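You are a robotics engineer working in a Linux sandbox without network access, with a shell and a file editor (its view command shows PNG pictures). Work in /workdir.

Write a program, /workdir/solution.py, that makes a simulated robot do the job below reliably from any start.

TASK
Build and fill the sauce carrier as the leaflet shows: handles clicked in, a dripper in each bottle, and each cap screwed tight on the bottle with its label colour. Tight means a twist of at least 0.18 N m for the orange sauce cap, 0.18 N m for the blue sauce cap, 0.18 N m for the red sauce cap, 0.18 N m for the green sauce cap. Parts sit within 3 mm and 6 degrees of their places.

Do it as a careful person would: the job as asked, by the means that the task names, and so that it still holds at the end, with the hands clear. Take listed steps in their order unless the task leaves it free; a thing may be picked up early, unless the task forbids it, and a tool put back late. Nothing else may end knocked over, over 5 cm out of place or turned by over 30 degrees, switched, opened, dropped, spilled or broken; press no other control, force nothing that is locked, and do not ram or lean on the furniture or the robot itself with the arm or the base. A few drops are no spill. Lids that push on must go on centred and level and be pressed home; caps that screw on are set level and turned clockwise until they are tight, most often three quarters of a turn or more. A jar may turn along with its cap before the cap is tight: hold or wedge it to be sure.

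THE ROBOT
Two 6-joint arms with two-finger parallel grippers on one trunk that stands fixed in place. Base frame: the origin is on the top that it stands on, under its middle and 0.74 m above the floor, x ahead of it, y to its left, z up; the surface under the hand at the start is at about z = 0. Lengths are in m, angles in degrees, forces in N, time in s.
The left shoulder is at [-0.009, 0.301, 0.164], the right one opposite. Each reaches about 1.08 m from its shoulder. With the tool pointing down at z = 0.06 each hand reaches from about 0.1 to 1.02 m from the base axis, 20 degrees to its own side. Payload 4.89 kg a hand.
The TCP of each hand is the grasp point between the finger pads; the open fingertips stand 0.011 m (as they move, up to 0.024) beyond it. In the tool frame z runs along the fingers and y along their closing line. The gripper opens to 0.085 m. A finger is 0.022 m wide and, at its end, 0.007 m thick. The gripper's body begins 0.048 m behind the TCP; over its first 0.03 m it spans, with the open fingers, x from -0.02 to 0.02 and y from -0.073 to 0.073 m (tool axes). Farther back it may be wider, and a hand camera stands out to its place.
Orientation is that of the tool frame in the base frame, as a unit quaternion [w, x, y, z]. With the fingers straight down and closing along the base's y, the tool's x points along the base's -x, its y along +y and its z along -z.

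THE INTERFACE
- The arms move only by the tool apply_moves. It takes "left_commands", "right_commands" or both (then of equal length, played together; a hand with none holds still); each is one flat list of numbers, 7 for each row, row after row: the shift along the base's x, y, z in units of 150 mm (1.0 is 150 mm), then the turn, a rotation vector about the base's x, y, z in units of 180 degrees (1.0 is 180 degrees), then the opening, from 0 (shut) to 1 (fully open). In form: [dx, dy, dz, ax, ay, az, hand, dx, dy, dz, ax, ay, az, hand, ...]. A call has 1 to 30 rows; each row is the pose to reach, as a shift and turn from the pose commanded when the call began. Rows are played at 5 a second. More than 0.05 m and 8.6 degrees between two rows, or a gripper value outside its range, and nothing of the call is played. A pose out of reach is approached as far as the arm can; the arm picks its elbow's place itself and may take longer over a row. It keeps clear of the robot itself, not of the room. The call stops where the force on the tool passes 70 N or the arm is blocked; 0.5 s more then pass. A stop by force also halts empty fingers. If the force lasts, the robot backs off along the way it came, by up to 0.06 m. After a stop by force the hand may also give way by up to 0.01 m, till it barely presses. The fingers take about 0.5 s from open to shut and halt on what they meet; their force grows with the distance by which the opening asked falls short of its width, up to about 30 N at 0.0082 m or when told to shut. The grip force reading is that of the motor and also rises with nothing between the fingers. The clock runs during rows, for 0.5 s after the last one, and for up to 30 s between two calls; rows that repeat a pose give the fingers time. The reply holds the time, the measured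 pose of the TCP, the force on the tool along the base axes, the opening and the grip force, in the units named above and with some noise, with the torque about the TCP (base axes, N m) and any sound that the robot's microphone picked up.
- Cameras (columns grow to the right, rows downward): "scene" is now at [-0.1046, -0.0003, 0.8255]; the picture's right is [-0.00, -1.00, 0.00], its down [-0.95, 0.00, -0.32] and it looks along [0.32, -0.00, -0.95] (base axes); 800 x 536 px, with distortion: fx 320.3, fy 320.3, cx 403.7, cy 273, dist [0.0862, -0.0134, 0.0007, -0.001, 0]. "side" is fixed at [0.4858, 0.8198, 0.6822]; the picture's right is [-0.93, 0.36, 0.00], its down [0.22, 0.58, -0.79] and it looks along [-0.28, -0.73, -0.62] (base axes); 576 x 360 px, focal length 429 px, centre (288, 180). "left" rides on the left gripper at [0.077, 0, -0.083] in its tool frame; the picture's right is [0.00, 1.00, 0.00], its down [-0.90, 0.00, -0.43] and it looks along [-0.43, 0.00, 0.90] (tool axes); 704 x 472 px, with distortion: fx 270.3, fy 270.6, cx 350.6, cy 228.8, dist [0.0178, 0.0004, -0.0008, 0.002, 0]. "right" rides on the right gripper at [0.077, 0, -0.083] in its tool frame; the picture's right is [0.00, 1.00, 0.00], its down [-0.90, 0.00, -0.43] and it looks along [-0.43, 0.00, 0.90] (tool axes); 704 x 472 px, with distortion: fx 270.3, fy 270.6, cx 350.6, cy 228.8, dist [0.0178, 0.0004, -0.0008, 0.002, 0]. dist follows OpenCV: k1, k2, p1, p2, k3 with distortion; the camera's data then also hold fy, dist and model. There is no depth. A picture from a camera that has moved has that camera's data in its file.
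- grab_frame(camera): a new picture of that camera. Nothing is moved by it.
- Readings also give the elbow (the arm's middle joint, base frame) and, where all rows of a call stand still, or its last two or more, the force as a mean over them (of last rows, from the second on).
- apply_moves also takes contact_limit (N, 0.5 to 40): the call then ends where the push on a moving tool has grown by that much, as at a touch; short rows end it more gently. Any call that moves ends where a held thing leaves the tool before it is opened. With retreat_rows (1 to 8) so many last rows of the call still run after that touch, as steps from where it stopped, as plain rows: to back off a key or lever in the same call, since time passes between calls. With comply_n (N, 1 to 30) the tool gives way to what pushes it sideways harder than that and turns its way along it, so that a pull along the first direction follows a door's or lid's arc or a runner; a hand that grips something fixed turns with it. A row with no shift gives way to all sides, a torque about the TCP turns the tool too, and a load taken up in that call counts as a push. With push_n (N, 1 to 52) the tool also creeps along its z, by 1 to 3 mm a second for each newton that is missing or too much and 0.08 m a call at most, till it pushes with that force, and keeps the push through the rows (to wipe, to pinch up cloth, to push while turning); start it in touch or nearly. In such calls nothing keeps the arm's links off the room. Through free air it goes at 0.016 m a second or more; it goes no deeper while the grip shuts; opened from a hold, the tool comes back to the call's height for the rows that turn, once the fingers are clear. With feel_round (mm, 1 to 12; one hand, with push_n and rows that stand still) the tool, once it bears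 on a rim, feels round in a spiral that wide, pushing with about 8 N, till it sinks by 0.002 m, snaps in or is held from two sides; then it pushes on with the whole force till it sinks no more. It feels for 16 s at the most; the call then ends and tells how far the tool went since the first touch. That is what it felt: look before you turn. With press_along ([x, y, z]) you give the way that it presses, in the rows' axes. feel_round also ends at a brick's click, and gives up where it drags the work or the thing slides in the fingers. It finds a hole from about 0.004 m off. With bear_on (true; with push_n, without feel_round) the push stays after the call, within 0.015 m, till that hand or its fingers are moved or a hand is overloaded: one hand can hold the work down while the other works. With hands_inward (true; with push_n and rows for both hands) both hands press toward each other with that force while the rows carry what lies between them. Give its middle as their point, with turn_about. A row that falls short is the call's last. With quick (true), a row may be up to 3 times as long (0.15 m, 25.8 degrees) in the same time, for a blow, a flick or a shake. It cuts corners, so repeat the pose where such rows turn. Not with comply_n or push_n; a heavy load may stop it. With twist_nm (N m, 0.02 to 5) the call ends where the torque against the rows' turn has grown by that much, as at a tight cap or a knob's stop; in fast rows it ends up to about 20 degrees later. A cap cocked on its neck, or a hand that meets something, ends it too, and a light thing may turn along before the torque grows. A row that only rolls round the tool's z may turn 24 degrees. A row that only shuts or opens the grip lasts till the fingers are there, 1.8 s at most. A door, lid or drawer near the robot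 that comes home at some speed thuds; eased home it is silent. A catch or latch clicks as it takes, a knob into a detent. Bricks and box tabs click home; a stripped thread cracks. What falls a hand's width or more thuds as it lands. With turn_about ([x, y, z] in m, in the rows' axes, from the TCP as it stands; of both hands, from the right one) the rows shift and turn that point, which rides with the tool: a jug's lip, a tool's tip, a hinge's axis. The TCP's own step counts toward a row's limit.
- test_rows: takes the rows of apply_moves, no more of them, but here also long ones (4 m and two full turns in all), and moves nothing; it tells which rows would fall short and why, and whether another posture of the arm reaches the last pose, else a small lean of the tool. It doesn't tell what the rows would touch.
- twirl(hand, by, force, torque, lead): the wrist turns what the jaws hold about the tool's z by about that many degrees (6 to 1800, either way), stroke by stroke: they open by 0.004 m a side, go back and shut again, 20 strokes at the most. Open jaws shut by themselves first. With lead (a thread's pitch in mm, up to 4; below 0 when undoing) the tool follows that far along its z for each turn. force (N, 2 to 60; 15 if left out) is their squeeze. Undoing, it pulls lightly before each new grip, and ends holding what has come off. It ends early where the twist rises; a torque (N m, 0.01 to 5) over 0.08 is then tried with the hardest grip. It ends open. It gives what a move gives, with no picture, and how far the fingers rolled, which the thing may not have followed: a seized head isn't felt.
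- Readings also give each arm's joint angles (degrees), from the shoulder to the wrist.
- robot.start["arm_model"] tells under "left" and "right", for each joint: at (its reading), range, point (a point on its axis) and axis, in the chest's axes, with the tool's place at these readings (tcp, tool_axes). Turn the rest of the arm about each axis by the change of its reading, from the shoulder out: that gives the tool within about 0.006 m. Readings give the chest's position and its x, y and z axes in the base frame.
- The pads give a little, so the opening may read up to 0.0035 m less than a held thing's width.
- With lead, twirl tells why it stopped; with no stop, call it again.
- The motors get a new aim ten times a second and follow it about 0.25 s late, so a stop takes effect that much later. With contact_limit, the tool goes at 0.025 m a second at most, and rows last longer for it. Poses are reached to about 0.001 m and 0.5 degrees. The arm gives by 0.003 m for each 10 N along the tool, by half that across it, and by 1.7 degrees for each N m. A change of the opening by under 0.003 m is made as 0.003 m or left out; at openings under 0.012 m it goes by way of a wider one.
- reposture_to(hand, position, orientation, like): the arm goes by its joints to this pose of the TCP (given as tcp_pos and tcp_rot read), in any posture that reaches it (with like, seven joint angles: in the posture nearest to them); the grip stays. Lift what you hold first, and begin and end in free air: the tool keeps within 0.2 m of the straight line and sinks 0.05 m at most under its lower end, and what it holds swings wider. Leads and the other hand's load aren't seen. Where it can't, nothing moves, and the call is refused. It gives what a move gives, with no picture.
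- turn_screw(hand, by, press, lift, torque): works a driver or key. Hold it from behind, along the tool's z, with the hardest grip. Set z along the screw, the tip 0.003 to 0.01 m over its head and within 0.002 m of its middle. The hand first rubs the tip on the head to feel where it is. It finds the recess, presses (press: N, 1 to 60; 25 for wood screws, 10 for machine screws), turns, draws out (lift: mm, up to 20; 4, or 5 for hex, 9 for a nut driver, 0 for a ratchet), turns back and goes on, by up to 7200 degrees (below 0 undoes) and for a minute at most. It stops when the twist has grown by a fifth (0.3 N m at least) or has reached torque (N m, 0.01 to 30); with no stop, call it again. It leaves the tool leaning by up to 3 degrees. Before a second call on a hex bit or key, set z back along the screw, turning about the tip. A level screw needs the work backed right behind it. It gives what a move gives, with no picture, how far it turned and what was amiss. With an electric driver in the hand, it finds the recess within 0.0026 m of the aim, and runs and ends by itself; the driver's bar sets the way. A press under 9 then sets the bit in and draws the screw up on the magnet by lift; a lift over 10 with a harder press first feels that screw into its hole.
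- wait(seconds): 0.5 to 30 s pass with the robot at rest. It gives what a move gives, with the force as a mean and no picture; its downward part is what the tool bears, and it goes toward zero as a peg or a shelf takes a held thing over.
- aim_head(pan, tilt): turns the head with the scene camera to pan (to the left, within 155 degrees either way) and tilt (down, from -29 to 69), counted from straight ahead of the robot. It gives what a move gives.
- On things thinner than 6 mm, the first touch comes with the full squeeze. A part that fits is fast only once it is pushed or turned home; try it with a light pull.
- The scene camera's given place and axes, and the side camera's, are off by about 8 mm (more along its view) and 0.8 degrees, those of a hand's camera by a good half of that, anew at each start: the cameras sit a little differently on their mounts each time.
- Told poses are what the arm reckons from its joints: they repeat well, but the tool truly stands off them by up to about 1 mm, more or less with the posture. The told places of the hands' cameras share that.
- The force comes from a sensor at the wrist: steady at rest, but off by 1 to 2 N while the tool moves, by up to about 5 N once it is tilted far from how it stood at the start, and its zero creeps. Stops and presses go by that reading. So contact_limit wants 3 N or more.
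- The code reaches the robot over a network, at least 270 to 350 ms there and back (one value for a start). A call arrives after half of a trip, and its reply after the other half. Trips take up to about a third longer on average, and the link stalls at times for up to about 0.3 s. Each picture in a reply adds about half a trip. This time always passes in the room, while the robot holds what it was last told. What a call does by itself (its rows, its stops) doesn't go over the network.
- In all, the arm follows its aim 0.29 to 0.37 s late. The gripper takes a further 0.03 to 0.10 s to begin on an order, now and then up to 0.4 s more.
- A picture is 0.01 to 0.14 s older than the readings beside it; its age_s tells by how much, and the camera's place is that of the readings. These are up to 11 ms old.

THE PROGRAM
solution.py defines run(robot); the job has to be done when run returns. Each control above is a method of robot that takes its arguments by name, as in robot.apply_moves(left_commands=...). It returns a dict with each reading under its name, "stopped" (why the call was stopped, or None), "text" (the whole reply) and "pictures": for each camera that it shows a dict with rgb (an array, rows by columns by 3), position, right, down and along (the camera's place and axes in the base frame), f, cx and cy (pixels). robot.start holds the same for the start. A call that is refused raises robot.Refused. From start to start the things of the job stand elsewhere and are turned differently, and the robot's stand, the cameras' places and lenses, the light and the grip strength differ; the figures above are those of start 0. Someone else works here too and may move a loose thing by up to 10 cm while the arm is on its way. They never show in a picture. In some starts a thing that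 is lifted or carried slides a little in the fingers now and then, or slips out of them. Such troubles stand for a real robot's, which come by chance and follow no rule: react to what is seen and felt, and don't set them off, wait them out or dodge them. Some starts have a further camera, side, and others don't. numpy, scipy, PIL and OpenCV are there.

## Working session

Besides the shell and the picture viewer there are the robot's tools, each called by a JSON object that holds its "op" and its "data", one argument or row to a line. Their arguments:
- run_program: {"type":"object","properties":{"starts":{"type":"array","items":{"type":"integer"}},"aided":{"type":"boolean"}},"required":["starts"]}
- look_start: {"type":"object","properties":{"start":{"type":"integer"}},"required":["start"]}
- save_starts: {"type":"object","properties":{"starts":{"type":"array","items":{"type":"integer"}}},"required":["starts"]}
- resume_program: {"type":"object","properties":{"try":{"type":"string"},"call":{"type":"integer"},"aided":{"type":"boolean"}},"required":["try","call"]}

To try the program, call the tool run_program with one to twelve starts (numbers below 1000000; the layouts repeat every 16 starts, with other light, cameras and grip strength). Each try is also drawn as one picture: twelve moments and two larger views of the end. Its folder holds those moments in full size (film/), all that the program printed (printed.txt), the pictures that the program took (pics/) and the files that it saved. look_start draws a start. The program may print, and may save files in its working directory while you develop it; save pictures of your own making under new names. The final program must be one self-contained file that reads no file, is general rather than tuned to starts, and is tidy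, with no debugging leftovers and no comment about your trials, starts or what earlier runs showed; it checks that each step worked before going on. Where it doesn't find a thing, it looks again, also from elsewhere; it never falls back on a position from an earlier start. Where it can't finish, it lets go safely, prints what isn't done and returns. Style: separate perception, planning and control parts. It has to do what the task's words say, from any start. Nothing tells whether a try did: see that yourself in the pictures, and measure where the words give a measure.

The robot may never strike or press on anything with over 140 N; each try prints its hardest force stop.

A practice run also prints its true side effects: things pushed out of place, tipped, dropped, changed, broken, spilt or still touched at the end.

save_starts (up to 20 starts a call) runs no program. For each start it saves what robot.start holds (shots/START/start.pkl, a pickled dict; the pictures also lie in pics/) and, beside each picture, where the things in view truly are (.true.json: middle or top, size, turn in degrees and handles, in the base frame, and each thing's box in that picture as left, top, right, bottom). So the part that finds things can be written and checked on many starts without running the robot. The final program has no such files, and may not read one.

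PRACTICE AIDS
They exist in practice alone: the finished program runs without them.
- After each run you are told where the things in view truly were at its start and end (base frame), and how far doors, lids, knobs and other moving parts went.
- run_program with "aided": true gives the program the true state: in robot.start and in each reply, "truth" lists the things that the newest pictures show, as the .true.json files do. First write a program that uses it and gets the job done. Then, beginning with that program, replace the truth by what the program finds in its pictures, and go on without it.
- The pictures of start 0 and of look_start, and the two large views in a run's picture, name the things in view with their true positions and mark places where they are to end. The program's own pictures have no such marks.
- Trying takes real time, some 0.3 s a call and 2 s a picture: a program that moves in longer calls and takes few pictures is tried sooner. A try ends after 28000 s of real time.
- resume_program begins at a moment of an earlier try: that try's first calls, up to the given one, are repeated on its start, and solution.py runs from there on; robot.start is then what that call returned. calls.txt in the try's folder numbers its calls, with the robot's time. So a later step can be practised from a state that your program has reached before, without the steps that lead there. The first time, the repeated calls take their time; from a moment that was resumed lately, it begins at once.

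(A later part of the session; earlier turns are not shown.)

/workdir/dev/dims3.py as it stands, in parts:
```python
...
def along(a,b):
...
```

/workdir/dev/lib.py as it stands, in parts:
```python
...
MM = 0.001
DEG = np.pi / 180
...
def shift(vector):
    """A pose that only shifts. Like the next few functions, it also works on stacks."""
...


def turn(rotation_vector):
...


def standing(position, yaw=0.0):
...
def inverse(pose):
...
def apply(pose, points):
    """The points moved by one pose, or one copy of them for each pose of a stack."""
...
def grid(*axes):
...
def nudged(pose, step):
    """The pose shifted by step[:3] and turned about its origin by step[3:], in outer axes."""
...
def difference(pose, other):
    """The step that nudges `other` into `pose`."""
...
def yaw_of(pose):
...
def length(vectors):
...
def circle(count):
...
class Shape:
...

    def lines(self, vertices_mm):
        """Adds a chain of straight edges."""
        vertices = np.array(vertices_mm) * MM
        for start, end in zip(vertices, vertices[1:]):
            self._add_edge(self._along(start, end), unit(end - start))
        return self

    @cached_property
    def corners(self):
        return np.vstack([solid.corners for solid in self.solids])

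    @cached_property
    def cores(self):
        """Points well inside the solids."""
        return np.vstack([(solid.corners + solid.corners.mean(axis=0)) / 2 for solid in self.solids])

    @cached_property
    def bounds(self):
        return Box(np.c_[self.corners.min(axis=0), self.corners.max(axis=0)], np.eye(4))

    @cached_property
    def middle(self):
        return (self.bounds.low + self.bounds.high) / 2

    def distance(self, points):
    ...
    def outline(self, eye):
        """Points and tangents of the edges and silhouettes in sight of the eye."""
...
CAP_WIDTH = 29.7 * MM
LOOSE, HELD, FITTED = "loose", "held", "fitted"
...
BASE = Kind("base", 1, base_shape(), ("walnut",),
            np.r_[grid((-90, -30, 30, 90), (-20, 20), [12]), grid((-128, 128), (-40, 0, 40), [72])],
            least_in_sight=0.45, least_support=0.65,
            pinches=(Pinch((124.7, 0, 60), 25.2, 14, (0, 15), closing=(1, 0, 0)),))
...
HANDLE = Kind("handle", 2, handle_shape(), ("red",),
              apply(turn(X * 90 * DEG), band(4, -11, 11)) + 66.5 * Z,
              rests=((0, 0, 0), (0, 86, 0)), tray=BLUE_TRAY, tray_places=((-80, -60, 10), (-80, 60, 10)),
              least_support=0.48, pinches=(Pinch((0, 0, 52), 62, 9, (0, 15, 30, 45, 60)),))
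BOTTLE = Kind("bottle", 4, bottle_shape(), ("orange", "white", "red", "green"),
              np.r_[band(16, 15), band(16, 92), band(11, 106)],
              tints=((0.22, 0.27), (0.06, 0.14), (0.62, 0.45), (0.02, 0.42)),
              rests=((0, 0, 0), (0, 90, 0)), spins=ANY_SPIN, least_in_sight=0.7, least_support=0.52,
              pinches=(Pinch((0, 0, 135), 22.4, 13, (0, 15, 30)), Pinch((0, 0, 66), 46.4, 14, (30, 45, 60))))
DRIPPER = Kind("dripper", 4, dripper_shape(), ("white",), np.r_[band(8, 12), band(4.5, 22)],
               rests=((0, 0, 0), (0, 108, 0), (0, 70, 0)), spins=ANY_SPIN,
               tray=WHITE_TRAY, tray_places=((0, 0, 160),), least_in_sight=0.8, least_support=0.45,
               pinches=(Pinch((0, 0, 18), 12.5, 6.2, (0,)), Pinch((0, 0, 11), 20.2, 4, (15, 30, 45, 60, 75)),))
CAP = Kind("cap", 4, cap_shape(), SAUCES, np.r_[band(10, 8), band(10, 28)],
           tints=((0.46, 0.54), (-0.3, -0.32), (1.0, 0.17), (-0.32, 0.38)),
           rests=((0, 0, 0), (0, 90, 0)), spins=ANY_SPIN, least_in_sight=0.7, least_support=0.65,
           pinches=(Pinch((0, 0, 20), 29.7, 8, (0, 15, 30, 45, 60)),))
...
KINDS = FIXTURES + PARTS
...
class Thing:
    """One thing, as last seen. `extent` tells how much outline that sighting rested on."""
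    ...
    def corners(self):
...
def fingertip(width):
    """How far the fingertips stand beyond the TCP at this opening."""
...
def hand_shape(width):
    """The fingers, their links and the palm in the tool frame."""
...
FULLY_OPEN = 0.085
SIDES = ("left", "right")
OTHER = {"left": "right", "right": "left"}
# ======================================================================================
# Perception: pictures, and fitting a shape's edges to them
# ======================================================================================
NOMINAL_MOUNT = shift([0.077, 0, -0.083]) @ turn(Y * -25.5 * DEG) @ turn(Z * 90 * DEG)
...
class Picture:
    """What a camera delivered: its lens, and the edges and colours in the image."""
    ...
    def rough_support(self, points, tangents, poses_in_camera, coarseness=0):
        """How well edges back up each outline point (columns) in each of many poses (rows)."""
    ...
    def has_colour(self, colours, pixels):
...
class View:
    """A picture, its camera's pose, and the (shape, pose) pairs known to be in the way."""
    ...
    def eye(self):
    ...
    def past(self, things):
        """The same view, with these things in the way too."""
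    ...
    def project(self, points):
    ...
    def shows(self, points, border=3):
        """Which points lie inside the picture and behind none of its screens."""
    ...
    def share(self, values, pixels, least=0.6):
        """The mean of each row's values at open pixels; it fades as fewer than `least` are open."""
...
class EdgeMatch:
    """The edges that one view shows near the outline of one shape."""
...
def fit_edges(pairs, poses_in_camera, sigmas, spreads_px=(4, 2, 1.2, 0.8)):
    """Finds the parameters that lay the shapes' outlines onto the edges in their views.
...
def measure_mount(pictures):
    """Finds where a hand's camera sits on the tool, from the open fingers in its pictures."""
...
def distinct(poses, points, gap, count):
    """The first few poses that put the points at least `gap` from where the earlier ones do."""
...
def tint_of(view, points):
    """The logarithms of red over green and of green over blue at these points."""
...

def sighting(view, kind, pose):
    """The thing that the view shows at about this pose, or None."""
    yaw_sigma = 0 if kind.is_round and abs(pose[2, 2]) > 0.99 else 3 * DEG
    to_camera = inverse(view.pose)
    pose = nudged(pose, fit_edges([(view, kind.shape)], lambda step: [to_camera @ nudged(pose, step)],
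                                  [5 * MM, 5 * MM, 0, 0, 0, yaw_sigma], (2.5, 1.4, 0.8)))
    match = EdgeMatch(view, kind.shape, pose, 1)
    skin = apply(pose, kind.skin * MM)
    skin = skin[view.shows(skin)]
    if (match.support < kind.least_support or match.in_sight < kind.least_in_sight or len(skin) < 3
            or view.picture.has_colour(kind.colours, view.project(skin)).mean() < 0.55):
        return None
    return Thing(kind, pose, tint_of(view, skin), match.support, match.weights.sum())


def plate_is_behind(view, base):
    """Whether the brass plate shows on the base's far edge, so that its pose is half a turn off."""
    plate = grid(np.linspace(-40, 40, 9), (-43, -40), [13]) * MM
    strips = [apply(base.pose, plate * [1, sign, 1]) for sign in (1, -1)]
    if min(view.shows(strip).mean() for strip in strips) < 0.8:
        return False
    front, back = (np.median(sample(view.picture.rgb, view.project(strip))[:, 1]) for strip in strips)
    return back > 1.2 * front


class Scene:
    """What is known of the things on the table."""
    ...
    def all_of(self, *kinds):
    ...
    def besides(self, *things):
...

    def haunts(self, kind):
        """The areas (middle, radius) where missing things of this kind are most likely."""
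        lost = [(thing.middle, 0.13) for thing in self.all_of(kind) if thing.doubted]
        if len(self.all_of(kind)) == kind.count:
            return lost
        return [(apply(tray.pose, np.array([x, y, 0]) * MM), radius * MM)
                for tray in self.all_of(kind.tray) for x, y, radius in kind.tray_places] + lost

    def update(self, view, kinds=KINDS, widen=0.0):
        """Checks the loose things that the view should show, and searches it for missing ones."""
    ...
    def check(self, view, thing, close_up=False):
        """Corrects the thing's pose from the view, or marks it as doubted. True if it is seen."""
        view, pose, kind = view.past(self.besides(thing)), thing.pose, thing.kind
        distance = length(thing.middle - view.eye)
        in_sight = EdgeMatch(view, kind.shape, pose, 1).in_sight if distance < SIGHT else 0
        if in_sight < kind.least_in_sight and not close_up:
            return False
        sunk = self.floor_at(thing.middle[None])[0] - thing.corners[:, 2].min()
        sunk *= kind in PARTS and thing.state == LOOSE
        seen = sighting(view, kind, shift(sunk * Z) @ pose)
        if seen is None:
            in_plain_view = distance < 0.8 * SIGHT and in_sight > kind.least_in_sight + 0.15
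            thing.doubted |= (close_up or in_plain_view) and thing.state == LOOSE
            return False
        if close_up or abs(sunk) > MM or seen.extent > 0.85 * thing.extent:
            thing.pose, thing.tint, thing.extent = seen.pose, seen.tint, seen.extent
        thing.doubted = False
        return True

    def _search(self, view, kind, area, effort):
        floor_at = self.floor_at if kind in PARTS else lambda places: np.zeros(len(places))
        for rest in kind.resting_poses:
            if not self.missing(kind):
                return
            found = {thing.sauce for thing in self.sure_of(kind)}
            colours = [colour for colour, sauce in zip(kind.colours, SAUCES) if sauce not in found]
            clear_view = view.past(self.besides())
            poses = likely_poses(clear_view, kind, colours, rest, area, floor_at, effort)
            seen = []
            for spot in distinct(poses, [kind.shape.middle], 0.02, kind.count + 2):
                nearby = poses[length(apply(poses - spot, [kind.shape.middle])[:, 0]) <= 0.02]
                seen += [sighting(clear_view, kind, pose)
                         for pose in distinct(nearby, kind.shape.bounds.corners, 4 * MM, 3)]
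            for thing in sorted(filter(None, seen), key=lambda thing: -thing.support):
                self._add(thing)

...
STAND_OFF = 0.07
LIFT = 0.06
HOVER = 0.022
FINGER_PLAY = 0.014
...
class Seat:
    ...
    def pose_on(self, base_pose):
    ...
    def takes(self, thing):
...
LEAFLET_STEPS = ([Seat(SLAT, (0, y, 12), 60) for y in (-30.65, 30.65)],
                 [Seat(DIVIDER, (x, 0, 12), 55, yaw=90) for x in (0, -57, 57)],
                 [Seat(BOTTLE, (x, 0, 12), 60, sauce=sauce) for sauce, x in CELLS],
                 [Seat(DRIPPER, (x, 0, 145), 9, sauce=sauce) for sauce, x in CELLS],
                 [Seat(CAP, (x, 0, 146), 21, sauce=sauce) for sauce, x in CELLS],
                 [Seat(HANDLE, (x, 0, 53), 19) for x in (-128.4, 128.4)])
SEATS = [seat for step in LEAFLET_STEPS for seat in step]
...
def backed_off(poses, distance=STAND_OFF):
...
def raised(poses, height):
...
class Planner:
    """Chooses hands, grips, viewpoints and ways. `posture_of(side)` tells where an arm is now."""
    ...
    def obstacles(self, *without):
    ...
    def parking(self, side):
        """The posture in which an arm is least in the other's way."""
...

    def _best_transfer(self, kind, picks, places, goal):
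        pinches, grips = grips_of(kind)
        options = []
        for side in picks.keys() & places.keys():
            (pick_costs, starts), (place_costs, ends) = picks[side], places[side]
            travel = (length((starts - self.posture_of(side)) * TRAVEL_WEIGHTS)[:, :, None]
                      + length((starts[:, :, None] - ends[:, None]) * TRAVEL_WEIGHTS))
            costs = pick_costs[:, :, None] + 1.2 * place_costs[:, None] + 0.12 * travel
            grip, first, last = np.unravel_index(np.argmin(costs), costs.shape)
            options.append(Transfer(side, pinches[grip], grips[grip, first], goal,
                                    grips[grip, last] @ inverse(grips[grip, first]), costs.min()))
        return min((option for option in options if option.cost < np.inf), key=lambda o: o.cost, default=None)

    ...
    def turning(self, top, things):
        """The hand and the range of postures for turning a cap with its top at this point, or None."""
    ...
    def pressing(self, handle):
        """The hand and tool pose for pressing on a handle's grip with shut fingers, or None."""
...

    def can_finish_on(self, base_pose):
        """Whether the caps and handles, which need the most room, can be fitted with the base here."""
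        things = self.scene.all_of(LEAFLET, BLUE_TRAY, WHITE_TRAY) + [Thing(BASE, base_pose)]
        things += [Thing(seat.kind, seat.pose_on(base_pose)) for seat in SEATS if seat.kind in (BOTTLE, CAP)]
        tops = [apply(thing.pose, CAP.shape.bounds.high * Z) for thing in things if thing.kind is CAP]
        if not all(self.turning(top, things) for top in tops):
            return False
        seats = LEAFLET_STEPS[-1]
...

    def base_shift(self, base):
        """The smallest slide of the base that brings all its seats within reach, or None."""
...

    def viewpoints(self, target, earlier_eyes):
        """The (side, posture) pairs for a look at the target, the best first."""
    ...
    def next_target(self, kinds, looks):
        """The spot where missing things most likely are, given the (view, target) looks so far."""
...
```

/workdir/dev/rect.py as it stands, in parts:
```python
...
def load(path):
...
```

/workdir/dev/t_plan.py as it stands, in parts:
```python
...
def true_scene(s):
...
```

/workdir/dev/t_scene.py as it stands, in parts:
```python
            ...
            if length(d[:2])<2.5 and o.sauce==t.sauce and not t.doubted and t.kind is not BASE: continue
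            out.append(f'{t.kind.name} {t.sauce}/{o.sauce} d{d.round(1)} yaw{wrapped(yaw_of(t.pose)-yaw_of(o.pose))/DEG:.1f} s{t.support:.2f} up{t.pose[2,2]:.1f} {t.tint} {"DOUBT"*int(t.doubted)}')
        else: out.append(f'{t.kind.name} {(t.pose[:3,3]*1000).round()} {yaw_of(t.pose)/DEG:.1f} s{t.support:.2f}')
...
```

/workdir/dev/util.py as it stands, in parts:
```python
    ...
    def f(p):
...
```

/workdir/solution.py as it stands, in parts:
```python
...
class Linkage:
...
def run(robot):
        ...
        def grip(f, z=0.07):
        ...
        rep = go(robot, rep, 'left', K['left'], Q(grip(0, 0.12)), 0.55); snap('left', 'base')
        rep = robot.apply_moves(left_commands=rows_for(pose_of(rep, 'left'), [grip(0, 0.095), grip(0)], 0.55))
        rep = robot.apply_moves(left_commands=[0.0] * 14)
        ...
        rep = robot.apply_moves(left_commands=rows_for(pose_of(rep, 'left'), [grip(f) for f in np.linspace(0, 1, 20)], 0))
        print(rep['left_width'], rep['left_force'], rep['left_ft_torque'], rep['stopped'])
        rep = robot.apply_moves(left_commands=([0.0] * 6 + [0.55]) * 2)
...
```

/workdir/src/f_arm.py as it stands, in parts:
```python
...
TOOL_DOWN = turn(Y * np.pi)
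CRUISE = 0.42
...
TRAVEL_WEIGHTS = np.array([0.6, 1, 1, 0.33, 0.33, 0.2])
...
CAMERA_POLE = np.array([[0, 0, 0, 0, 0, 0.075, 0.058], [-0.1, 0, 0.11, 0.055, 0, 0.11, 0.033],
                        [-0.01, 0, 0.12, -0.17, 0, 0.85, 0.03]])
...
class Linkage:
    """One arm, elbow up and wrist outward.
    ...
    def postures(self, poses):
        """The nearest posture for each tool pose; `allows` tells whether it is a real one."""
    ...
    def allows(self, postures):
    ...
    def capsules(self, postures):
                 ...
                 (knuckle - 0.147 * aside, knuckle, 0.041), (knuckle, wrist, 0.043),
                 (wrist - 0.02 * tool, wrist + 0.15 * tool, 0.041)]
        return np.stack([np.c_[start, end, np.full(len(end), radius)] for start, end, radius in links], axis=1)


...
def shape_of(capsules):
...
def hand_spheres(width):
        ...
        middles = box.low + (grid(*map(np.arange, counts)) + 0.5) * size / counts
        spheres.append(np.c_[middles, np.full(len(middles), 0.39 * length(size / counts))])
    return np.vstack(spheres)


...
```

```bash
cd /workdir && sed -i 's/wrist + 0.15 \* tool, 0.041/wrist + 0.14 * tool, 0.041/; s/0.39 \* length(size \/ counts)/0.35 * length(size \/ counts)/' src/f_arm.py && python - <<'E'
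p='/workdir/src/e_finding.py'; s=open(p).read()
a=s.index('def sighting('); b=s.index('def plate_is_behind')
s=s[:a]+'''def sighting(view, kind, pose, least_in_sight):
    """The thing that the view shows at about this pose, or None."""
    yaw_sigma = 0 if kind.is_round and abs(pose[2, 2]) > 0.99 else 3 * DEG
    to_camera = inverse(view.pose)
    pose = nudged(pose, fit_edges([(view, kind.shape)], lambda step: [to_camera @ nudged(pose, step)],
                                  [5 * MM, 5 * MM, 0, 0, 0, yaw_sigma], (2.5, 1.4, 0.8)))
    match = EdgeMatch(view, kind.shape, pose, 1)
    skin = apply(pose, kind.skin * MM)
    skin = skin[view.shows(skin)]
    if (match.support < kind.least_support or match.in_sight < least_in_sight or len(skin) < 2
            or view.picture.has_colour(kind.colours, view.project(skin)).mean() < 0.5):
        return None
    return Thing(kind, pose, tint_of(view, skin), match.support, match.weights.sum())


def best_sighting(view, kind, poses, least_in_sight):
    seen = [sighting(view, kind, pose, least_in_sight) for pose in poses]
    return max(filter(None, seen), key=lambda thing: thing.support, default=None)


def pose_in_hand(view, kind, tool_pose, expected):
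    """The held part's pose in the tool frame, as the hand's camera shows it."""
    to_camera = inverse(view.pose) @ tool_pose

    def slid(steps):
        return shift(steps[..., :3] + 0.015 * Z) @ turn(steps[..., 3:]) @ shift(-0.015 * Z) @ expected

    def fitted(rough, sigma):
        step = fit_edges([(view, kind.shape)], lambda step: [to_camera @ slid(rough + step)],
                         sigma * np.array([MM, 0.2 * MM, MM, 0.2 * DEG, DEG, 0]), (2.5, 1.4, 0.9))
        return EdgeMatch(view, kind.shape, tool_pose @ slid(rough + step), 1.2).support, rough + step

    slides = grid(np.arange(-9, 9.1, 1.5) * MM, [0], np.arange(-6, 18.1, 1.5) * MM,
                  [0], np.arange(-24, 24.1, 1.5) * DEG, [0])
    points, tangents = kind.shape.outline(inverse(to_camera @ expected)[:3, 3])
    rough = view.share(*view.picture.rough_support(points[::2], tangents[::2], to_camera @ slid(slides)), 0.3)
    support, step = fitted(np.zeros(6), 0.3)
    for other_support, other_step in (fitted(slide, 2) for slide in slides[np.argsort(-rough)[:4]]):
        if other_support > support + 0.06:
            support, step = other_support, other_step
    return slid(step * [1, 0, 1, 0, 1, 0])


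'''+s[b:]
s=s.replace('''        seen = sighting(view, kind, shift(sunk * Z) @ pose)
''','''        tries = np.r_[[0 * Z], circle(4 if close_up else 0) * 5 * MM] + sunk * Z
        seen = best_sighting(view, kind, shift(tries) @ pose, 0.15 if close_up else kind.least_in_sight)
''').replace('''                seen += [sighting(clear_view, kind, pose)
                         for pose in distinct(nearby, kind.shape.bounds.corners, 4 * MM, 3)]
''','''                tries = distinct(nearby, kind.shape.bounds.corners, 4 * MM, 3)
                seen.append(best_sighting(clear_view, kind, tries, kind.least_in_sight))
''').replace('''            thing.pose, thing.tint, thing.extent = seen.pose, seen.tint, seen.extent
''','''            self.move(thing, seen.pose)
            thing.tint, thing.extent = seen.tint, seen.extent
''').replace('''    def haunts(self, kind):''','''    def move(self, thing, pose):
        """Notes a thing's new pose. What is fitted to the base goes along with it."""
        for rider in self.fitted if thing.kind is BASE else ():
            rider.pose = pose @ inverse(thing.pose) @ rider.pose
        thing.pose = pose

    def haunts(self, kind):''').replace("circle(4 if close_up else 0) * 5 * MM] + sunk * Z","circle(4) * 5 * MM][:5 if close_up else 1] + sunk * Z")
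open(p,'w').write(s)
p='/workdir/src/b_geometry.py'; s=open(p).read()
s=s.replace('''    @cached_property
    def bounds(self):''','''    @cached_property
    def extremes(self):
        """Some dozens of the corners, spread evenly over the shape."""
        chosen = self.corners[:1]
        for _ in range(60):
            chosen = np.r_[chosen, self.corners[[cdist(self.corners, chosen).min(axis=1).argmax()]]]
        return chosen

    @cached_property
    def bounds(self):''')
open(p,'w').write(s)
E
cat > src/h_hand.py <<'E'


# ======================================================================================
# Control: one arm
# ======================================================================================

ROW_UNITS = np.array([0.15] * 3 + [np.pi] * 3)
BRISK, STEADY, CAREFUL, CREEP = 0.042, 0.016, 0.005, 0.002  # metres per row
TURN_PER_ROW = 7.5 * DEG


class Setback(Exception):
    """Something did not go as planned; the step can be tried again."""


class Hand:
    """Moves one arm and reads its sensors. `readings` is shared by both hands."""

    def __init__(self, robot, readings, side):
        self.robot, self.readings, self.side = robot, readings, side
        shoulder = np.add(robot.start["arm_model"][side]["point"][0], robot.start["chest position"])
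        self.linkage = Linkage(shoulder)
        self.mount = NOMINAL_MOUNT
        self.opening = FULLY_OPEN
        self.load, self.load_pose, self.load_width = None, None, 0.0

    def read(self, name):
        return np.array(self.readings[f"{self.side}_{name}"], float)

    @property
    def pose(self):
        rotation = Rotation.from_quat(np.roll(self.read("tcp_rot"), -1))
        return shift(self.read("tcp_pos")) @ turn(rotation.as_rotvec())

    @property
    def height(self):
        return self.read("tcp_pos")[2]

    @property
    def posture(self):
        return self.posture_for(self.pose)

    def posture_for(self, pose):
        return self.linkage.postures(pose[None])[0]

    @property
    def width(self):
        return float(np.clip(self.read("width"), 0, FULLY_OPEN))

    @property
    def load_points(self):
        return apply(self.load_pose, self.load.kind.shape.extremes) if self.load else np.zeros((0, 3))

    def picture(self):
        return Picture(self.robot.grab_frame(camera=self.side)["pictures"][self.side])

    def send(self, steps, **options):
        """Plays one row for each step from the present pose. True if a touch ended it early."""
        rows = np.c_[np.array(steps) / ROW_UNITS, np.full(len(steps), self.opening / FULLY_OPEN)]
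        try:
            reply = self.robot.apply_moves(**{f"{self.side}_commands": rows.ravel().tolist()}, **options)
        except self.robot.Refused as refusal:
            raise Setback(f"a move was refused: {refusal}") from refusal
        self.readings.clear()
        self.readings.update(reply)
        self._check_load()
        if reply["stopped"] and "contact_limit" not in options:
            raise Setback(f"the {self.side} arm {reply['stopped']}")
        return bool(reply["stopped"])

    def _check_load(self):
        part = self.load
        if part:
            part.pose = self.pose @ self.load_pose
            if self.width < 0.5 * self.load_width:
                self.load, part.state, part.doubted = None, LOOSE, True
                raise Setback(f"the {part.kind.name} slipped out of the fingers")

    def _travel(self, poses_at, stride, **options):
        """Goes along poses_at(0..1), setting off and arriving gently."""
        way = poses_at(np.linspace(0, 1, 21))
        steps = 20 * np.array([difference(after, before) for before, after in zip(way, way[1:])])
        rows = max(length(steps[:, :3]).max() / stride, length(steps[:, 3:]).max() / TURN_PER_ROW, 1)
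        calls = int(max(rows // 29, length(steps[:, 3:]).max() // (165 * DEG))) + 1
        paces = np.r_[0.5, np.ones(int(np.ceil(rows / calls)) - 1), 0.5]
        for call in range(calls):
            poses = poses_at((call + np.cumsum(paces) / paces.sum()) / calls)
            if self.send([difference(pose, self.pose) for pose in poses], **options):
                return True
            if length(difference(poses[-1], self.pose) * [1, 1, 1, 0.1, 0.1, 0.1]) > 6 * MM:
                raise Setback(f"the {self.side} arm fell short of its aim")
        return False

    def follow(self, route):
        for posture in route:
            start = self.posture
            self._travel(lambda shares: self.linkage.poses(start + np.outer(shares, posture - start)), BRISK)

    def glide(self, pose, stride=STEADY, **options):
        """Goes straight to a pose. With contact_limit, True if it touched something on the way."""
        start = self.pose
        step = difference(pose, start)
        return self._travel(lambda shares: [nudged(start, share * step) for share in shares], stride, **options)

    def feel_way_to(self, pose):
        """Goes straight to a pose where nothing should be in the way."""
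        if self.glide(pose, CAREFUL, contact_limit=6):
            raise Setback(f"the {self.side} hand met something")

    def settle_at(self, pose):
        """Makes small corrections till the tool stands as near to the pose as the arm allows."""
        for _ in range(4):
            error = difference(pose, self.pose)
            if length(error[:2]) < 0.3 * MM and length(error[:3]) < MM:
                return
            self.send([error])

    def set_opening(self, opening):
        self.opening = min(opening, FULLY_OPEN)
        self.send(np.zeros((2, 6)))

    def pinch(self, width):
        """Shuts the fingers on something of this width."""
        self.set_opening(0)
        if not max(width - 4.5 * MM, 0.4 * width) < self.width < width + 3 * MM:
            self.set_opening(max(width, self.width) + FINGER_PLAY)
            raise Setback("the fingers did not close on the part")

    def hold(self, part, pose_in_tool):
        self.load, self.load_pose, self.load_width = part, pose_in_tool, self.width
        part.state = HELD

    def let_go(self, state=LOOSE):
        if self.load:
            self.load.state, self.load = state, None
        self.set_opening(self.width + FINGER_PLAY)

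    def back_off(self, distance=STAND_OFF):
        self.glide(backed_off(self.pose, distance))

    def spin_to(self, spin, axis, per_row=TURN_PER_ROW, **options):
        """Turns the upright tool to this spin, keeping it over the point `axis`."""
        for remaining_calls in range(int(abs(spin - self.posture[5]) // (170 * DEG)) + 1, 0, -1):
            angle = (spin - self.posture[5]) / remaining_calls
            upright = standing(np.r_[axis[:2], self.height], yaw_of(self.pose @ TOOL_DOWN)) @ TOOL_DOWN
            angles = np.linspace(0, angle, int(abs(angle) / per_row) + 2)
            self.send([difference(pose, self.pose) for pose in upright @ turn(np.outer(angles, -Z))], **options)
E
cat > src/i_job.py <<'E'


# ======================================================================================
# Control: the job
# ======================================================================================

TIGHT_TWIST = 0.18
PLACE_TOLERANCE = 3 * MM
SEARCH_OFFSETS = np.r_[[0 * Z], circle(5) * 0.8 * MM, circle(8) * 1.6 * MM]


class Job:
    """Builds the carrier step by step, looking before and after each."""

    def __init__(self, robot):
        readings = dict(robot.start)
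        self.hands = {side: Hand(robot, readings, side) for side in SIDES}
        self.scene = Scene()
        self.planner = Planner(self.scene, {side: hand.linkage for side, hand in self.hands.items()},
                               lambda side: self.hands[side].posture)
        self.parts_in = {}
        self.finished = set()

    @property
    def base(self):
        return self.scene.all_of(BASE)[0]

    # ---- getting about and looking ----

    def go(self, hand, posture):
        """Brings an arm to a posture by a free way, with the other arm out of that way."""
        other = self.hands[OTHER[hand.side]]
        for arm, goal in (other, self.planner.parking(other.side)), (hand, posture):
            if length((goal - arm.posture) * TRAVEL_WEIGHTS) > (0.03 if arm is other else 0.002):
                room = self.planner.room(arm.side, other_parked=False)
                route = room.route(arm.posture, goal, max(arm.width, arm.opening), arm.load_points)
                if route is None:
                    raise Setback(f"the {arm.side} arm has no free way")
                arm.follow(route)

    def view_from(self, hand):
        """A new picture by a hand's camera."""
        screens = [(shape_of(CAMERA_POLE), np.eye(4))]
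        for arm in self.hands.values():
            capsules = arm.linkage.capsules(arm.posture[None])[0]
            screens += [(shape_of(capsules[:Linkage.ELBOW] if arm is hand else capsules), np.eye(4)),
                        (hand_shape(arm.width), arm.pose)]
        return View(hand.picture(), hand.pose @ hand.mount, tuple(screens))

    def look_at(self, hand, *things):
        """Measures the things and the hand's load from where the hand is."""
        view = self.view_from(hand)
        if hand.load:
            hand.load_pose = pose_in_hand(view, hand.load.kind, hand.pose, hand.load_pose)
            hand.load.pose = hand.pose @ hand.load_pose
        self.scene.update(view)
        for thing in things:
            if thing not in self.scene.things or not self.scene.check(view, thing, close_up=True):
                raise Setback(f"the {thing.kind.name} is not where it should be")

    def get_ready(self):
        """Draws the arms in, finds where their cameras sit and looks round their shoulders."""
        for hand in self.hands.values():
            heading, _, height = hand.posture[:3]
            pictures = [hand.picture()]
            for posture in ((heading, 0.36, height, 0, 0, 0),
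                            (heading, 0.36, CRUISE, 0, 0, hand.linkage.outward * 100 * DEG)):
                hand.follow([np.array(posture)])
                pictures.append(hand.picture())
            hand.mount = measure_mount(pictures)
            self.scene.update(self.view_from(hand))

    def find(self, *kinds):
        """Looks from one place after another till all things of these kinds are known."""
        looks = []
        while self.scene.missing(*kinds):
            missing = self.scene.missing(*kinds)
            if len(looks) == 24:
                raise Setback("can't find: " + ", ".join(kind.name for kind in missing))
            target = self.planner.next_target(missing, looks)
            hand = self.go_to_see(target, [view.eye for view, _ in looks])
            looks.append((self.view_from(hand), target))
            self.scene.update(looks[-1][0], widen=0.02 * max(len(looks) - 8, 0))

    def go_to_see(self, target, earlier_eyes=()):
        for side, posture in self.planner.viewpoints(target, earlier_eyes)[:6]:
            try:
                self.go(self.hands[side], posture)
                return self.hands[side]
            except Setback as setback:
                print(f"Trying another viewpoint: {setback}.")
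        raise Setback("no viewpoint can be reached")

    # ---- handling parts ----

    def reach_for(self, hand, thing, grip, opening):
        """Brings the fingers round a thing, after a last look at it from close by."""
        hand.opening = min(opening, FULLY_OPEN)
        self.go(hand, hand.posture_for(backed_off(thing.pose @ grip)))
        self.look_at(hand, thing)
        hand.glide(backed_off(thing.pose @ grip, 0.04))
        hand.feel_way_to(thing.pose @ grip)
        hand.settle_at(thing.pose @ grip)

    def pick_up(self, part, transfer):
        hand, width = self.hands[transfer.side], transfer.pinch.width * MM
        self.reach_for(hand, part, transfer.grip, width + FINGER_PLAY)
        planned = inverse(transfer.grip)
        miss = difference(inverse(hand.pose) @ part.pose, planned)
        hand.pinch(width)
        hand.hold(part, nudged(planned, miss * [1, 0, 1, 0, 1, 0]))
        hand.glide(raised(hand.pose, LIFT))
        return hand

    def lower_load(self, hand, goal, depth):
        """Lowers the load from `depth` above its goal till it bears. Tells how far above it stays."""
        aim = goal @ inverse(hand.load_pose)
        if not hand.glide(raised(aim, depth), CAREFUL, contact_limit=5):
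            hand.settle_at(raised(aim, depth))
            hand.glide(raised(hand.pose, -depth - 4 * MM), CREEP, contact_limit=6)
        return hand.height - aim[2, 3]

    def set_down(self, hand, spot):
        """Stands the load on a free spot."""
        self.go(hand, hand.posture_for(raised(spot @ inverse(hand.load_pose), LIFT)))
        self.look_at(hand)
        if self.lower_load(hand, spot, 0.01) > 4 * MM:
            raise Setback(f"the {hand.load.kind.name} did not reach the table")
        hand.load.pose = spot
        hand.let_go()
        hand.back_off()

    def support_of(self, seat):
        """The thing that takes the seat's part."""
        if seat.kind in (DRIPPER, CAP):
            return next(part for other, part in self.parts_in.items()
                        if other.kind is BOTTLE and other.sauce == seat.sauce)
        return self.base

    def goal_of(self, seat):
        goal, support = seat.pose_on(self.base.pose), self.support_of(seat)
        if support.kind is BOTTLE:
            goal[:2, 3] = support.pose[:2, 3]
        return goal

    def insert(self, hand, seat, spin):
        """Slides the load into its seat. Where it bears on an edge, it is lifted and tried beside."""
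        part, depth = hand.load, seat.depth * MM
        self.go(hand, hand.posture_for(raised(self.goal_of(seat) @ spin @ inverse(hand.load_pose), depth + HOVER)))
        self.look_at(hand, self.support_of(seat))
        goal, above = self.goal_of(seat) @ spin, depth
        hand.glide(raised(goal @ inverse(hand.load_pose), depth + 0.014), CAREFUL)
        for offset in SEARCH_OFFSETS:
            above = self.lower_load(hand, shift(offset) @ goal, above + 3 * MM)
            if above < 3 * MM:
                hand.let_go(FITTED)
                part.pose, self.parts_in[seat] = goal, part
                hand.back_off()
                return
            hand.glide(raised(hand.pose, 3 * MM))
        hand.glide(raised(hand.pose, depth + HOVER - above))
        raise Setback(f"the {seat} does not go in")

    def bring(self, seats):
        """Takes a part one move nearer to one of these seats."""
        self.find(BASE, seats[0].kind)
        for seat, part in ((seat, part) for seat in seats for part in self.scene.things if seat.takes(part)):
            goal = self.goal_of(seat)
            transfer = self.planner.transfer(part, goal, seat.depth * MM + HOVER)
            if transfer:
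                break
        else:
            raise Setback(f"no hand can bring the {seats[0]}")
        hand = self.pick_up(part, transfer)
        if transfer.goal is goal:
            self.insert(hand, seat, transfer.spin)
        else:
            self.set_down(hand, transfer.goal @ transfer.spin)

    def bring_base_within_reach(self):
        if self.planner.can_finish_on(self.base.pose):
            return
        slide = self.planner.base_shift(self.base)
        if slide is None:
            raise Setback("the base can't be brought within reach")
        hand, width = self.hands[slide.side], slide.pinch.width * MM
        self.reach_for(hand, self.base, slide.grip, width + FINGER_PLAY)
        hand.pinch(width)
        hand.glide(slide.goal @ slide.grip, CAREFUL, contact_limit=15)
        self.scene.move(self.base, slide.goal)
        hand.let_go()
        hand.back_off()
        self.look_at(hand, self.base)

    # ---- fastening ----

    def press_down(self, hand, reach, force):
        """Feels down with shut fingers and keeps pressing on what they meet."""
        if not hand.glide(raised(hand.pose, -reach), CREEP, contact_limit=5):
            raise Setback("the fingers met nothing to press on")
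        hand.send(np.zeros((8, 6)), push_n=force, press_along=[0, 0, -1], bear_on=True)

    def screw_on(self, cap):
        """Runs the cap down between the fingers, then tightens it under pressing fingertips.

        The pressure wedges the bottle against the base, so that it can't turn along.
        """
        top = CAP.shape.bounds.high * Z
        plan = self.planner.turning(apply(cap.pose, top), self.planner.obstacles())
        if plan is None:
            raise Setback("no hand can turn the cap")
        hand, (first, last) = self.hands[plan[0]], plan[1][[0, -1], 5]
        self.reach_for(hand, cap, inverse(cap.pose) @ hand.linkage.poses(plan[1])[0], CAP_WIDTH + FINGER_PLAY)
        axis = cap.pose[:3, 3].copy()
        for _ in range(int(np.ceil(640 * DEG / (first - last)))):
            hand.pinch(CAP_WIDTH)
            hand.spin_to(last, axis, push_n=8)
            hand.let_go()
            hand.spin_to(first, axis, 20 * DEG, quick=True)
        cap.pose[2, 3] = TIGHT_CAP_HEIGHT
        hand.glide(raised(hand.pose, apply(cap.pose, top)[2] + fingertip(0) + 0.01 - hand.height))
        hand.set_opening(0)
        idle = hand.read("ft_torque")[2]
        self.press_down(hand, 0.016, 50)
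        twists = []
        for spin in first - np.array([30, 60, 90]) * DEG:
            hand.spin_to(spin, axis, 4 * DEG, push_n=50, bear_on=True)
            twists.append(hand.read("ft_torque")[2] - idle)
        hand.back_off()
        if np.median(twists) < TIGHT_TWIST + 0.02:
            raise Setback(f"the cap took a twist of only {np.median(twists):.2f} N m")

    def click_in(self, handle):
        plan = self.planner.pressing(handle)
        if plan is None:
            raise Setback("no hand can press the handle")
        hand, touching = self.hands[plan[0]], plan[1]
        hand.opening = 0
        self.go(hand, hand.posture_for(backed_off(touching)))
        self.look_at(hand, handle)
        hand.set_opening(0)
        hand.feel_way_to(raised(touching, 0.008))
        self.press_down(hand, 0.014, 48)
        clicked = "heard" in hand.readings
        hand.back_off()
        if not clicked:
            raise Setback("the handle did not click")

    # ---- the whole ----

    def advance(self, seats):
        """Does the next thing that one of these seats needs."""
        seat = next((seat for seat in seats if seat in self.parts_in), None)
        if seat is None:
            self.bring(seats)
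            return
        if seat.kind is CAP:
            self.screw_on(self.parts_in[seat])
        elif seat.kind is HANDLE:
            self.click_in(self.parts_in[seat])
        self.finished.add(seat)

    def recover(self):
        """Leaves both hands empty and clear of the things."""
        for hand in self.hands.values():
            if hand.load:
                raise RuntimeError("recover with load")
            if hand.height < 0.24:
                hand.back_off()

    def persist(self, action, *arguments):
        for remaining in range(3, -1, -1):
            try:
                return action(*arguments)
            except Setback as setback:
                print(f"Setback: {setback}.")
                self.recover()
                if not remaining:
                    raise

    def run(self):
        try:
            self.get_ready()
            self.find(*KINDS)
            self.persist(self.bring_base_within_reach)
            for step in LEAFLET_STEPS:
                while not self.finished.issuperset(step):
                    self.persist(self.advance, [seat for seat in step if seat not in self.finished])
            print("The carrier is built and filled.")
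        except Setback as setback:
            undone = ", ".join(str(seat) for seat in SEATS if seat not in self.finished)
            print(f"Stopped, because {setback}. Not done: {undone}.")


def run(robot):
    Job(robot).run()
E
cat > dev/debug.py <<'E'


# ---- development only: logging wrapper ----
import pickle as _pk, time as _tm, traceback as _tb, builtins as _bi, copy as _cp
np.set_printoptions(precision=2, suppress=True, linewidth=220)
_U = np.r_[[MM] * 3, [DEG] * 3]
class _Spy:
    def __init__(s, robot):
        s.r, s.start, s.Refused, s.n, s.t, s.frame = robot, robot.start, robot.Refused, 0, 0, None
        s.truth = robot.start.get('truth'); s.npic = 0
    def apply_moves(s, **k):
        rep = s.r.apply_moves(**k); s.n += 1; s.t = rep['time_s']
        a = 'left' if 'left_commands' in k else 'right'
        extra = {q: (v[:110] if isinstance(v, str) else v) for q, v in rep.items() if v and not q.startswith(('left_', 'right_', 'chest', 'head', 'text', 'time', 'pict', 'truth'))}
        _log(f"  mv {a[0]} n{len(k[a + '_commands']) // 7} { {q: v for q, v in k.items() if 'commands' not in q} or ''} p{(np.array(rep[a + '_tcp_pos']) * 1000).round(1)} w{rep[a + '_width'] * 1000:.1f} F{np.array(rep[a + '_force'])} T{np.array(rep[a + '_ft_torque'])} {extra or ''}")
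        return rep
    def wait(s, **k):
        rep = s.r.wait(**k); s.n += 1; s.t = rep['time_s']; return rep
    def test_rows(s, **k):
        s.n += 1; return s.r.test_rows(**k)
    def grab_frame(s, **k):
        rep = s.r.grab_frame(**k); s.n += 1; s.frame = rep['pictures'][k['camera']]; s.truth = rep.get('truth'); return rep
def _log(text):
    _LOG.write(f"{_SPY.n} {_SPY.t:.0f} {text}\n"); _LOG.flush()
def print(*a):
    _log('PRINT ' + ' '.join(map(str, a))); _bi.print(f'{_SPY.n}', *[str(x)[:110] for x in a])
def _true_gap(t):
    word = {'base': 'base', 'slat': 'slat', 'cap': ' cap'}.get(t.kind.name, t.kind.name)
    c = [x for x in _SPY.truth or [] if word in x['name']]
    if not c: return ''
    x = min(c, key=lambda x: length(np.array(x['centre']) - t.middle))
    return f" true-est{((np.array(x['centre']) - t.middle) * 1000).round(1)} yaw{x['yaw']} tilt{x.get('tilt', 0)}"
def _show(x):
    if isinstance(x, Thing): return f"<{x.sauce} {x.kind.name} {(x.pose[:3, 3] * 1000).round(1)} y{yaw_of(x.pose) / DEG:.1f} up{x.pose[2, 2]:.2f} {x.state}{'?' * int(x.doubted)}>"
    if isinstance(x, Hand): return x.side
    if isinstance(x, Seat): return f'{x}{x.place}'
    if isinstance(x, Kind): return x.name
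    if isinstance(x, Transfer): return f"T({x.side} w{x.pinch.width} lean{np.arccos(np.clip(-x.grip[2, 2], -1, 1)) / DEG:.0f} c{x.cost:.2f})"
    if isinstance(x, np.ndarray) and x.shape == (4, 4): return str((x[:3, 3] * 1000).round(1))
    if isinstance(x, (list, tuple)): return '[' + ','.join(_show(y) for y in x[:4]) + ']'
    if isinstance(x, float): return f'{x:.4f}'
    return str(x)[:60]
def _trace(cls, *names):
    for name in names:
        def make(f, name):
            def g(self, *a, **k):
                _log(f"{name} {' '.join(map(_show, a))}"); t0 = _tm.process_time(); r = f(self, *a, **k)
                if r is not None or cls is not Job: _log(f"  {name} -> {_show(r)} cpu{_tm.process_time() - t0:.1f}")
                return r
            return g
        if hasattr(cls, name): setattr(cls, name, make(getattr(cls, name), name))
def _state(job):
    T = job.scene.things
    return dict(things=[{**t.__dict__, 'kind': t.kind.name} for t in T],
                parts_in={SEATS.index(s): T.index(p) for s, p in job.parts_in.items() if p in T}, finished=[SEATS.index(s) for s in job.finished],
                hands={a: dict(pose=h.pose, width=h.width, mount=h.mount, opening=h.opening, load=T.index(h.load) if h.load else None, load_pose=h.load_pose, load_width=h.load_width, shoulder=h.linkage.shoulder) for a, h in job.hands.items()})
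_view_from = Job.view_from
def _view(self, hand):
    v = _view_from(self, hand)
    with open('looks.pkl', 'ab') as f: _pk.dump(dict(n=_SPY.n, side=hand.side, frame={k: x for k, x in _SPY.frame.items() if k != 'rgb'}, truth=_SPY.truth, **_state(self)), f)
    return v
Job.view_from = _view
_update = Scene.update
def _upd(self, view, *a, **k):
    old = {t: (t.doubted, t.pose) for t in self.things}; t0 = _tm.process_time(); _update(self, view, *a, **k)
    _log(f"  update cpu{_tm.process_time() - t0:.1f} " + ' '.join(['+' + _show(t) + f's{t.support:.2f}' + _true_gap(t) for t in self.things if t not in old] + ['-' + _show(t) for t in old if t not in self.things] + ['~' + _show(t) + _true_gap(t) for t in self.things if t in old and old[t][0] != t.doubted]))
Scene.update = _upd
_check = Scene.check
def _chk(self, view, thing, close_up=False):
    p = thing.pose; r = _check(self, view, thing, close_up)
    if close_up: _log(f"  closeup {r} {_show(thing)} moved{(difference(thing.pose, p) / _U)[[0, 1, 5]]} sup{EdgeMatch(view.past(self.besides(thing)), thing.kind.shape, thing.pose, 1).support:.2f}{_true_gap(thing)}")
    return r
Scene.check = _chk
_pih = pose_in_hand
def pose_in_hand(view, kind, tool, expected):
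    r = _pih(view, kind, tool, expected)
    _log(f"  inhand {kind.name} {difference(r, expected) / _U} sup{EdgeMatch(view, kind.shape, tool @ r, 1.2).support:.2f}{_true_gap(Thing(kind, tool @ r))}")
    return r
_trace(Job, 'find', 'go_to_see', 'reach_for', 'pick_up', 'lower_load', 'set_down', 'insert', 'screw_on', 'click_in', 'recover', 'bring_base_within_reach', 'centre', 'inspect', 'tighten', 'put_away', 'hand_over', 'slide_base')
_trace(Planner, 'transfer', 'base_shift', 'can_finish_on')
_trace(Room, 'route')
_RESUME = None
def run(robot):
    global _LOG, _SPY
    _LOG = open('log.txt', 'w'); _SPY = _Spy(robot); t0 = _tm.time()
    try:
        if _RESUME: _resume(_SPY)
        else: Job(_SPY).run()
    except Exception:
        _log(_tb.format_exc()); _bi.print(_tb.format_exc()[-500:])
    _bi.print(f'calls {_SPY.n} sim {_SPY.t:.0f} cpu {_tm.process_time():.0f}')
E
cat > dev/build.sh <<'E'
#!/bin/bash
# build.sh        -> dev/lib.py only;  build.sh debug [extra.py] -> solution.py with logging;  build.sh final -> clean solution.py
cd /workdir; cat src/[a-z]_*.py > dev/lib.py
if [ "$1" = debug ]; then cat dev/lib.py dev/debug.py $2 > solution.py; fi
if [ "$1" = final ]; then cp dev/lib.py solution.py; fi
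python -c "import ast;ast.parse(open('/workdir/dev/lib.py').read())"
E
dev/build.sh debug
cd dev; python - <<'E'
from t_plan import *
S=true_scene(3); L={'left':Linkage([.06,.42,.164]),'right':Linkage([.06,-.42,.164])}
Q={k:np.array([0,.36,.42,0,0,0.]) for k in L}; P=Planner(S,L,Q.get)
t0=time.time(); t=P.next_target([CAP],[]); print(t); v=P.viewpoints(t,[]); print(len(v),v[:3],time.time()-t0)
S.things=[]; t=P.next_target(KINDS,[]); print(t); v=P.viewpoints(t,[]); print(len(v),v[:3],time.time()-t0)
E
python t_plan.py 6 9
```

```text
[0.33 0.44 0.02]
109 [('left', array([0.2 , 0.38, 0.31, 0.24, 0.21, 2.44])), ('left', array([0.16, 0.4 , 0.39, 0.25, 0.2 , 2.48])), ('left', array([0.37, 0.4 , 0.31, 0.29, 0.11, 2.79]))] 0.35800600051879883
[0.33 0.2  0.02]
104 [('left', array([-0.29,  0.32,  0.42, -0.  , -0.  , -0.23])), ('left', array([-0.29,  0.32,  0.42, -0.  ,  0.  ,  0.29])), ('left', array([-0.29,  0.32,  0.42, -0.  , -0.  , -0.76]))] 0.5244970321655273
start 6 can finish False 0.3 ('left', array([ 30.,  30.,   0.,   0.,   0., -36.])) 87.6
   sl:L(12) sl:L(12) di:L(12) di:L(12) di:L(12) obo:L(12) bbo:L(12) rbo:L(13) gbo:L(13) odr:L(22) bdr:L(12) rdr:L(12) gdr:R>RELAY[0.3  0.33](21) gdr:L(X2) oca:L(12) bca:L30(12) rca:L(12) gca:L(12) ha:L(12) ha:L(22) 124
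start 9 can finish False 0.4 ('left', array([  0.,  30.,   0.,   0.,   0., -12.])) 16.8
   sl:L(12) sl:L(12) di:L(12) di:L(12) di:L(12) obo:L(12) bbo:L(12) rbo:L(11) gbo:L(12) odr:L(12) bdr:L(12) rdr:L(12) gdr:R>RELAY[0.3  0.33](21) gdr:L(X2) oca:L(12) bca:L(12) rca:L(12) gca:L(12) ha:L(12) ha:L(22) 49
```

```bash
cd /workdir && sed -i 's/^TIGHT_TWIST = 0.18/TIGHT_TWIST = 0.18\nTIGHT_CAP_HEIGHT = 0.14/' src/i_job.py && dev/build.sh debug && python -m pyflakes dev/lib.py 2>&1 | head
```

```text
python3.13: No module named pyflakes
```

{"op": "run_program", "data": {
  "starts": [3,14],
  "aided": true
}}

```text
start 3: the program ran to its end; ended at 100 s after 34 calls; force stops 0; side effects: none; picture: runs/015_start3/film.png
truly, at the start (base frame, m): sauce carrier base middle [0.332, 0.142, 0.036], turned -84.0 degrees; notched side slat middle [0.455, 0.45, 0.032], turned -90.0 degrees; notched side slat middle [0.397, 0.45, 0.032], turned -90.0 degrees; divider middle [0.335, 0.538, 0.032], turned -90.0 degrees; divider middle [0.335, 0.45, 0.032], turned -90.0 degrees; divider middle [0.335, 0.362, 0.032], turned -90.0 degrees; comeback sauce bottle middle [0.3, -0.21, 0.075], turned -90.0 degrees; white dripper middle [0.44, -0.06, 0.015], turned -90.0 degrees; ranch sauce bottle middle [0.44, -0.21, 0.075], turned -90.0 degrees; white dripper middle [0.37, -0.06, 0.015], turned -90.0 degrees; hot pepper sauce bottle middle [0.091, -0.132, 0.071], turned 27.0 degrees; white dripper middle [0.3, -0.06, 0.015], turned -90.0 degrees; green tomato sauce bottle middle [0.37, -0.21, 0.075], turned -90.0 degrees; white dripper middle [0.23, -0.06, 0.015], turned -90.0 degrees; wire carrier handle middle [0.255, 0.51, 0.041], turned 0.0 degrees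; wire carrier handle middle [0.255, 0.39, 0.041], turned 0.0 degrees
truly, at the end (base frame, m): sauce carrier base middle [0.332, 0.142, 0.036], turned -84.0 degrees; notched side slat middle [0.455, 0.45, 0.032], turned -90.0 degrees; notched side slat middle [0.397, 0.45, 0.032], turned -90.0 degrees; divider middle [0.335, 0.538, 0.032], turned -90.0 degrees; divider middle [0.335, 0.45, 0.032], turned -90.0 degrees; divider middle [0.335, 0.362, 0.032], turned -90.0 degrees; comeback sauce bottle middle [0.3, -0.21, 0.075], turned -90.0 degrees; white dripper middle [0.44, -0.06, 0.015], turned -90.0 degrees; ranch sauce bottle middle [0.44, -0.21, 0.075], turned -90.0 degrees; white dripper middle [0.37, -0.06, 0.015], turned -90.0 degrees; hot pepper sauce bottle middle [0.091, -0.132, 0.071], turned 27.0 degrees; white dripper middle [0.3, -0.06, 0.015], turned -90.0 degrees; green tomato sauce bottle middle [0.37, -0.21, 0.075], turned -90.0 degrees; white dripper middle [0.23, -0.06, 0.015], turned -90.0 degrees; wire carrier handle middle [0.255, 0.51, 0.041], turned 0.0 degrees; wire carrier handle middle [0.255, 0.39, 0.041], turned 0.0 degrees
34 Setback: the left arm has no free way.
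34 Setback: the left arm has no free way.
34 Setback: the left arm has no free way.
34 Setback: the left arm has no free way.
34 Stopped, because the left arm has no free way. Not done: slat, slat, divider, divider, divider, orange bottle,
calls 34 sim 99 cpu 68

start 14: the program ran to its end; ended at 393 s after 169 calls; force stops 0; side effects: carrier slat0 is still touched; picture: runs/015_start14/film.png
truly, at the start (base frame, m): sauce carrier base middle [0.319, 0.186, 0.036], turned -156.0 degrees; notched side slat middle [0.455, 0.45, 0.032], turned -90.0 degrees; notched side slat middle [0.397, 0.45, 0.032], turned -90.0 degrees; divider middle [0.335, 0.538, 0.032], turned -90.0 degrees; divider middle [0.335, 0.45, 0.032], turned -90.0 degrees; divider middle [0.335, 0.362, 0.032], turned -90.0 degrees; comeback sauce bottle middle [0.3, -0.21, 0.075], turned -90.0 degrees; white dripper middle [0.44, -0.06, 0.015], turned -90.0 degrees; ranch sauce bottle middle [0.44, -0.21, 0.075], turned -90.0 degrees; white dripper middle [0.37, -0.06, 0.015], turned -90.0 degrees; hot pepper sauce bottle middle [0.22, -0.143, 0.075], turned -131.0 degrees; white dripper middle [0.3, -0.06, 0.015], turned -90.0 degrees; green tomato sauce bottle middle [0.37, -0.21, 0.075], turned -90.0 degrees; white dripper middle [0.23, -0.06, 0.015], turned -90.0 degrees; wire carrier handle middle [0.255, 0.51, 0.041], turned 0.0 degrees; wire carrier handle middle [0.255, 0.39, 0.041], turned 0.0 degrees
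truly, at the end (base frame, m): sauce carrier base middle [0.319, 0.186, 0.036], turned -156.0 degrees; notched side slat middle [0.336, 0.16, 0.126], turned -156.0 degrees; notched side slat middle [0.306, 0.214, 0.04], turned -156.0 degrees; divider middle [0.335, 0.538, 0.032], turned -90.0 degrees; divider middle [0.335, 0.45, 0.032], turned -90.0 degrees; divider middle [0.335, 0.362, 0.032], turned -90.0 degrees; comeback sauce bottle middle [0.3, -0.21, 0.075], turned -90.0 degrees; white dripper middle [0.44, -0.06, 0.015], turned -90.0 degrees; ranch sauce bottle middle [0.44, -0.21, 0.075], turned -90.0 degrees; white dripper middle [0.37, -0.06, 0.015], turned -90.0 degrees; hot pepper sauce bottle middle [0.22, -0.143, 0.075], turned -131.0 degrees; white dripper middle [0.3, -0.06, 0.015], turned -90.0 degrees; green tomato sauce bottle middle [0.37, -0.21, 0.075], turned -90.0 degrees; white dripper middle [0.23, -0.06, 0.015], turned -90.0 degrees; wire carrier handle middle [0.255, 0.51, 0.041], turned 0.0 degrees; wire carrier handle middle [0.255, 0.39, 0.041], turned 0.0 degrees
169 Setback: the slat does not go in.
~~~~~^^^^^^^^^^^^^^^^^^^^^^^^^^^^^^^^^^^^^^^^^^^^^^^^^^^^^^^^^^^^^^^^^^^^
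  File "solution.py", line 1909, in persist
    self.recover()
    ~~~~~~~~~~~~^^
  File "solution.py", line 1975, in g
    _log(f"{name} {' '.join(map(_show, a))}"); t0 = _tm.process_time(); r = f(self, *a, **k)
                                                                            ~^^^^^^^^^^^^^^^
  File "solution.py", line 1899, in recover
    raise RuntimeError("recover with load")
RuntimeError: recover with load

calls 169 sim 392 cpu 43
```

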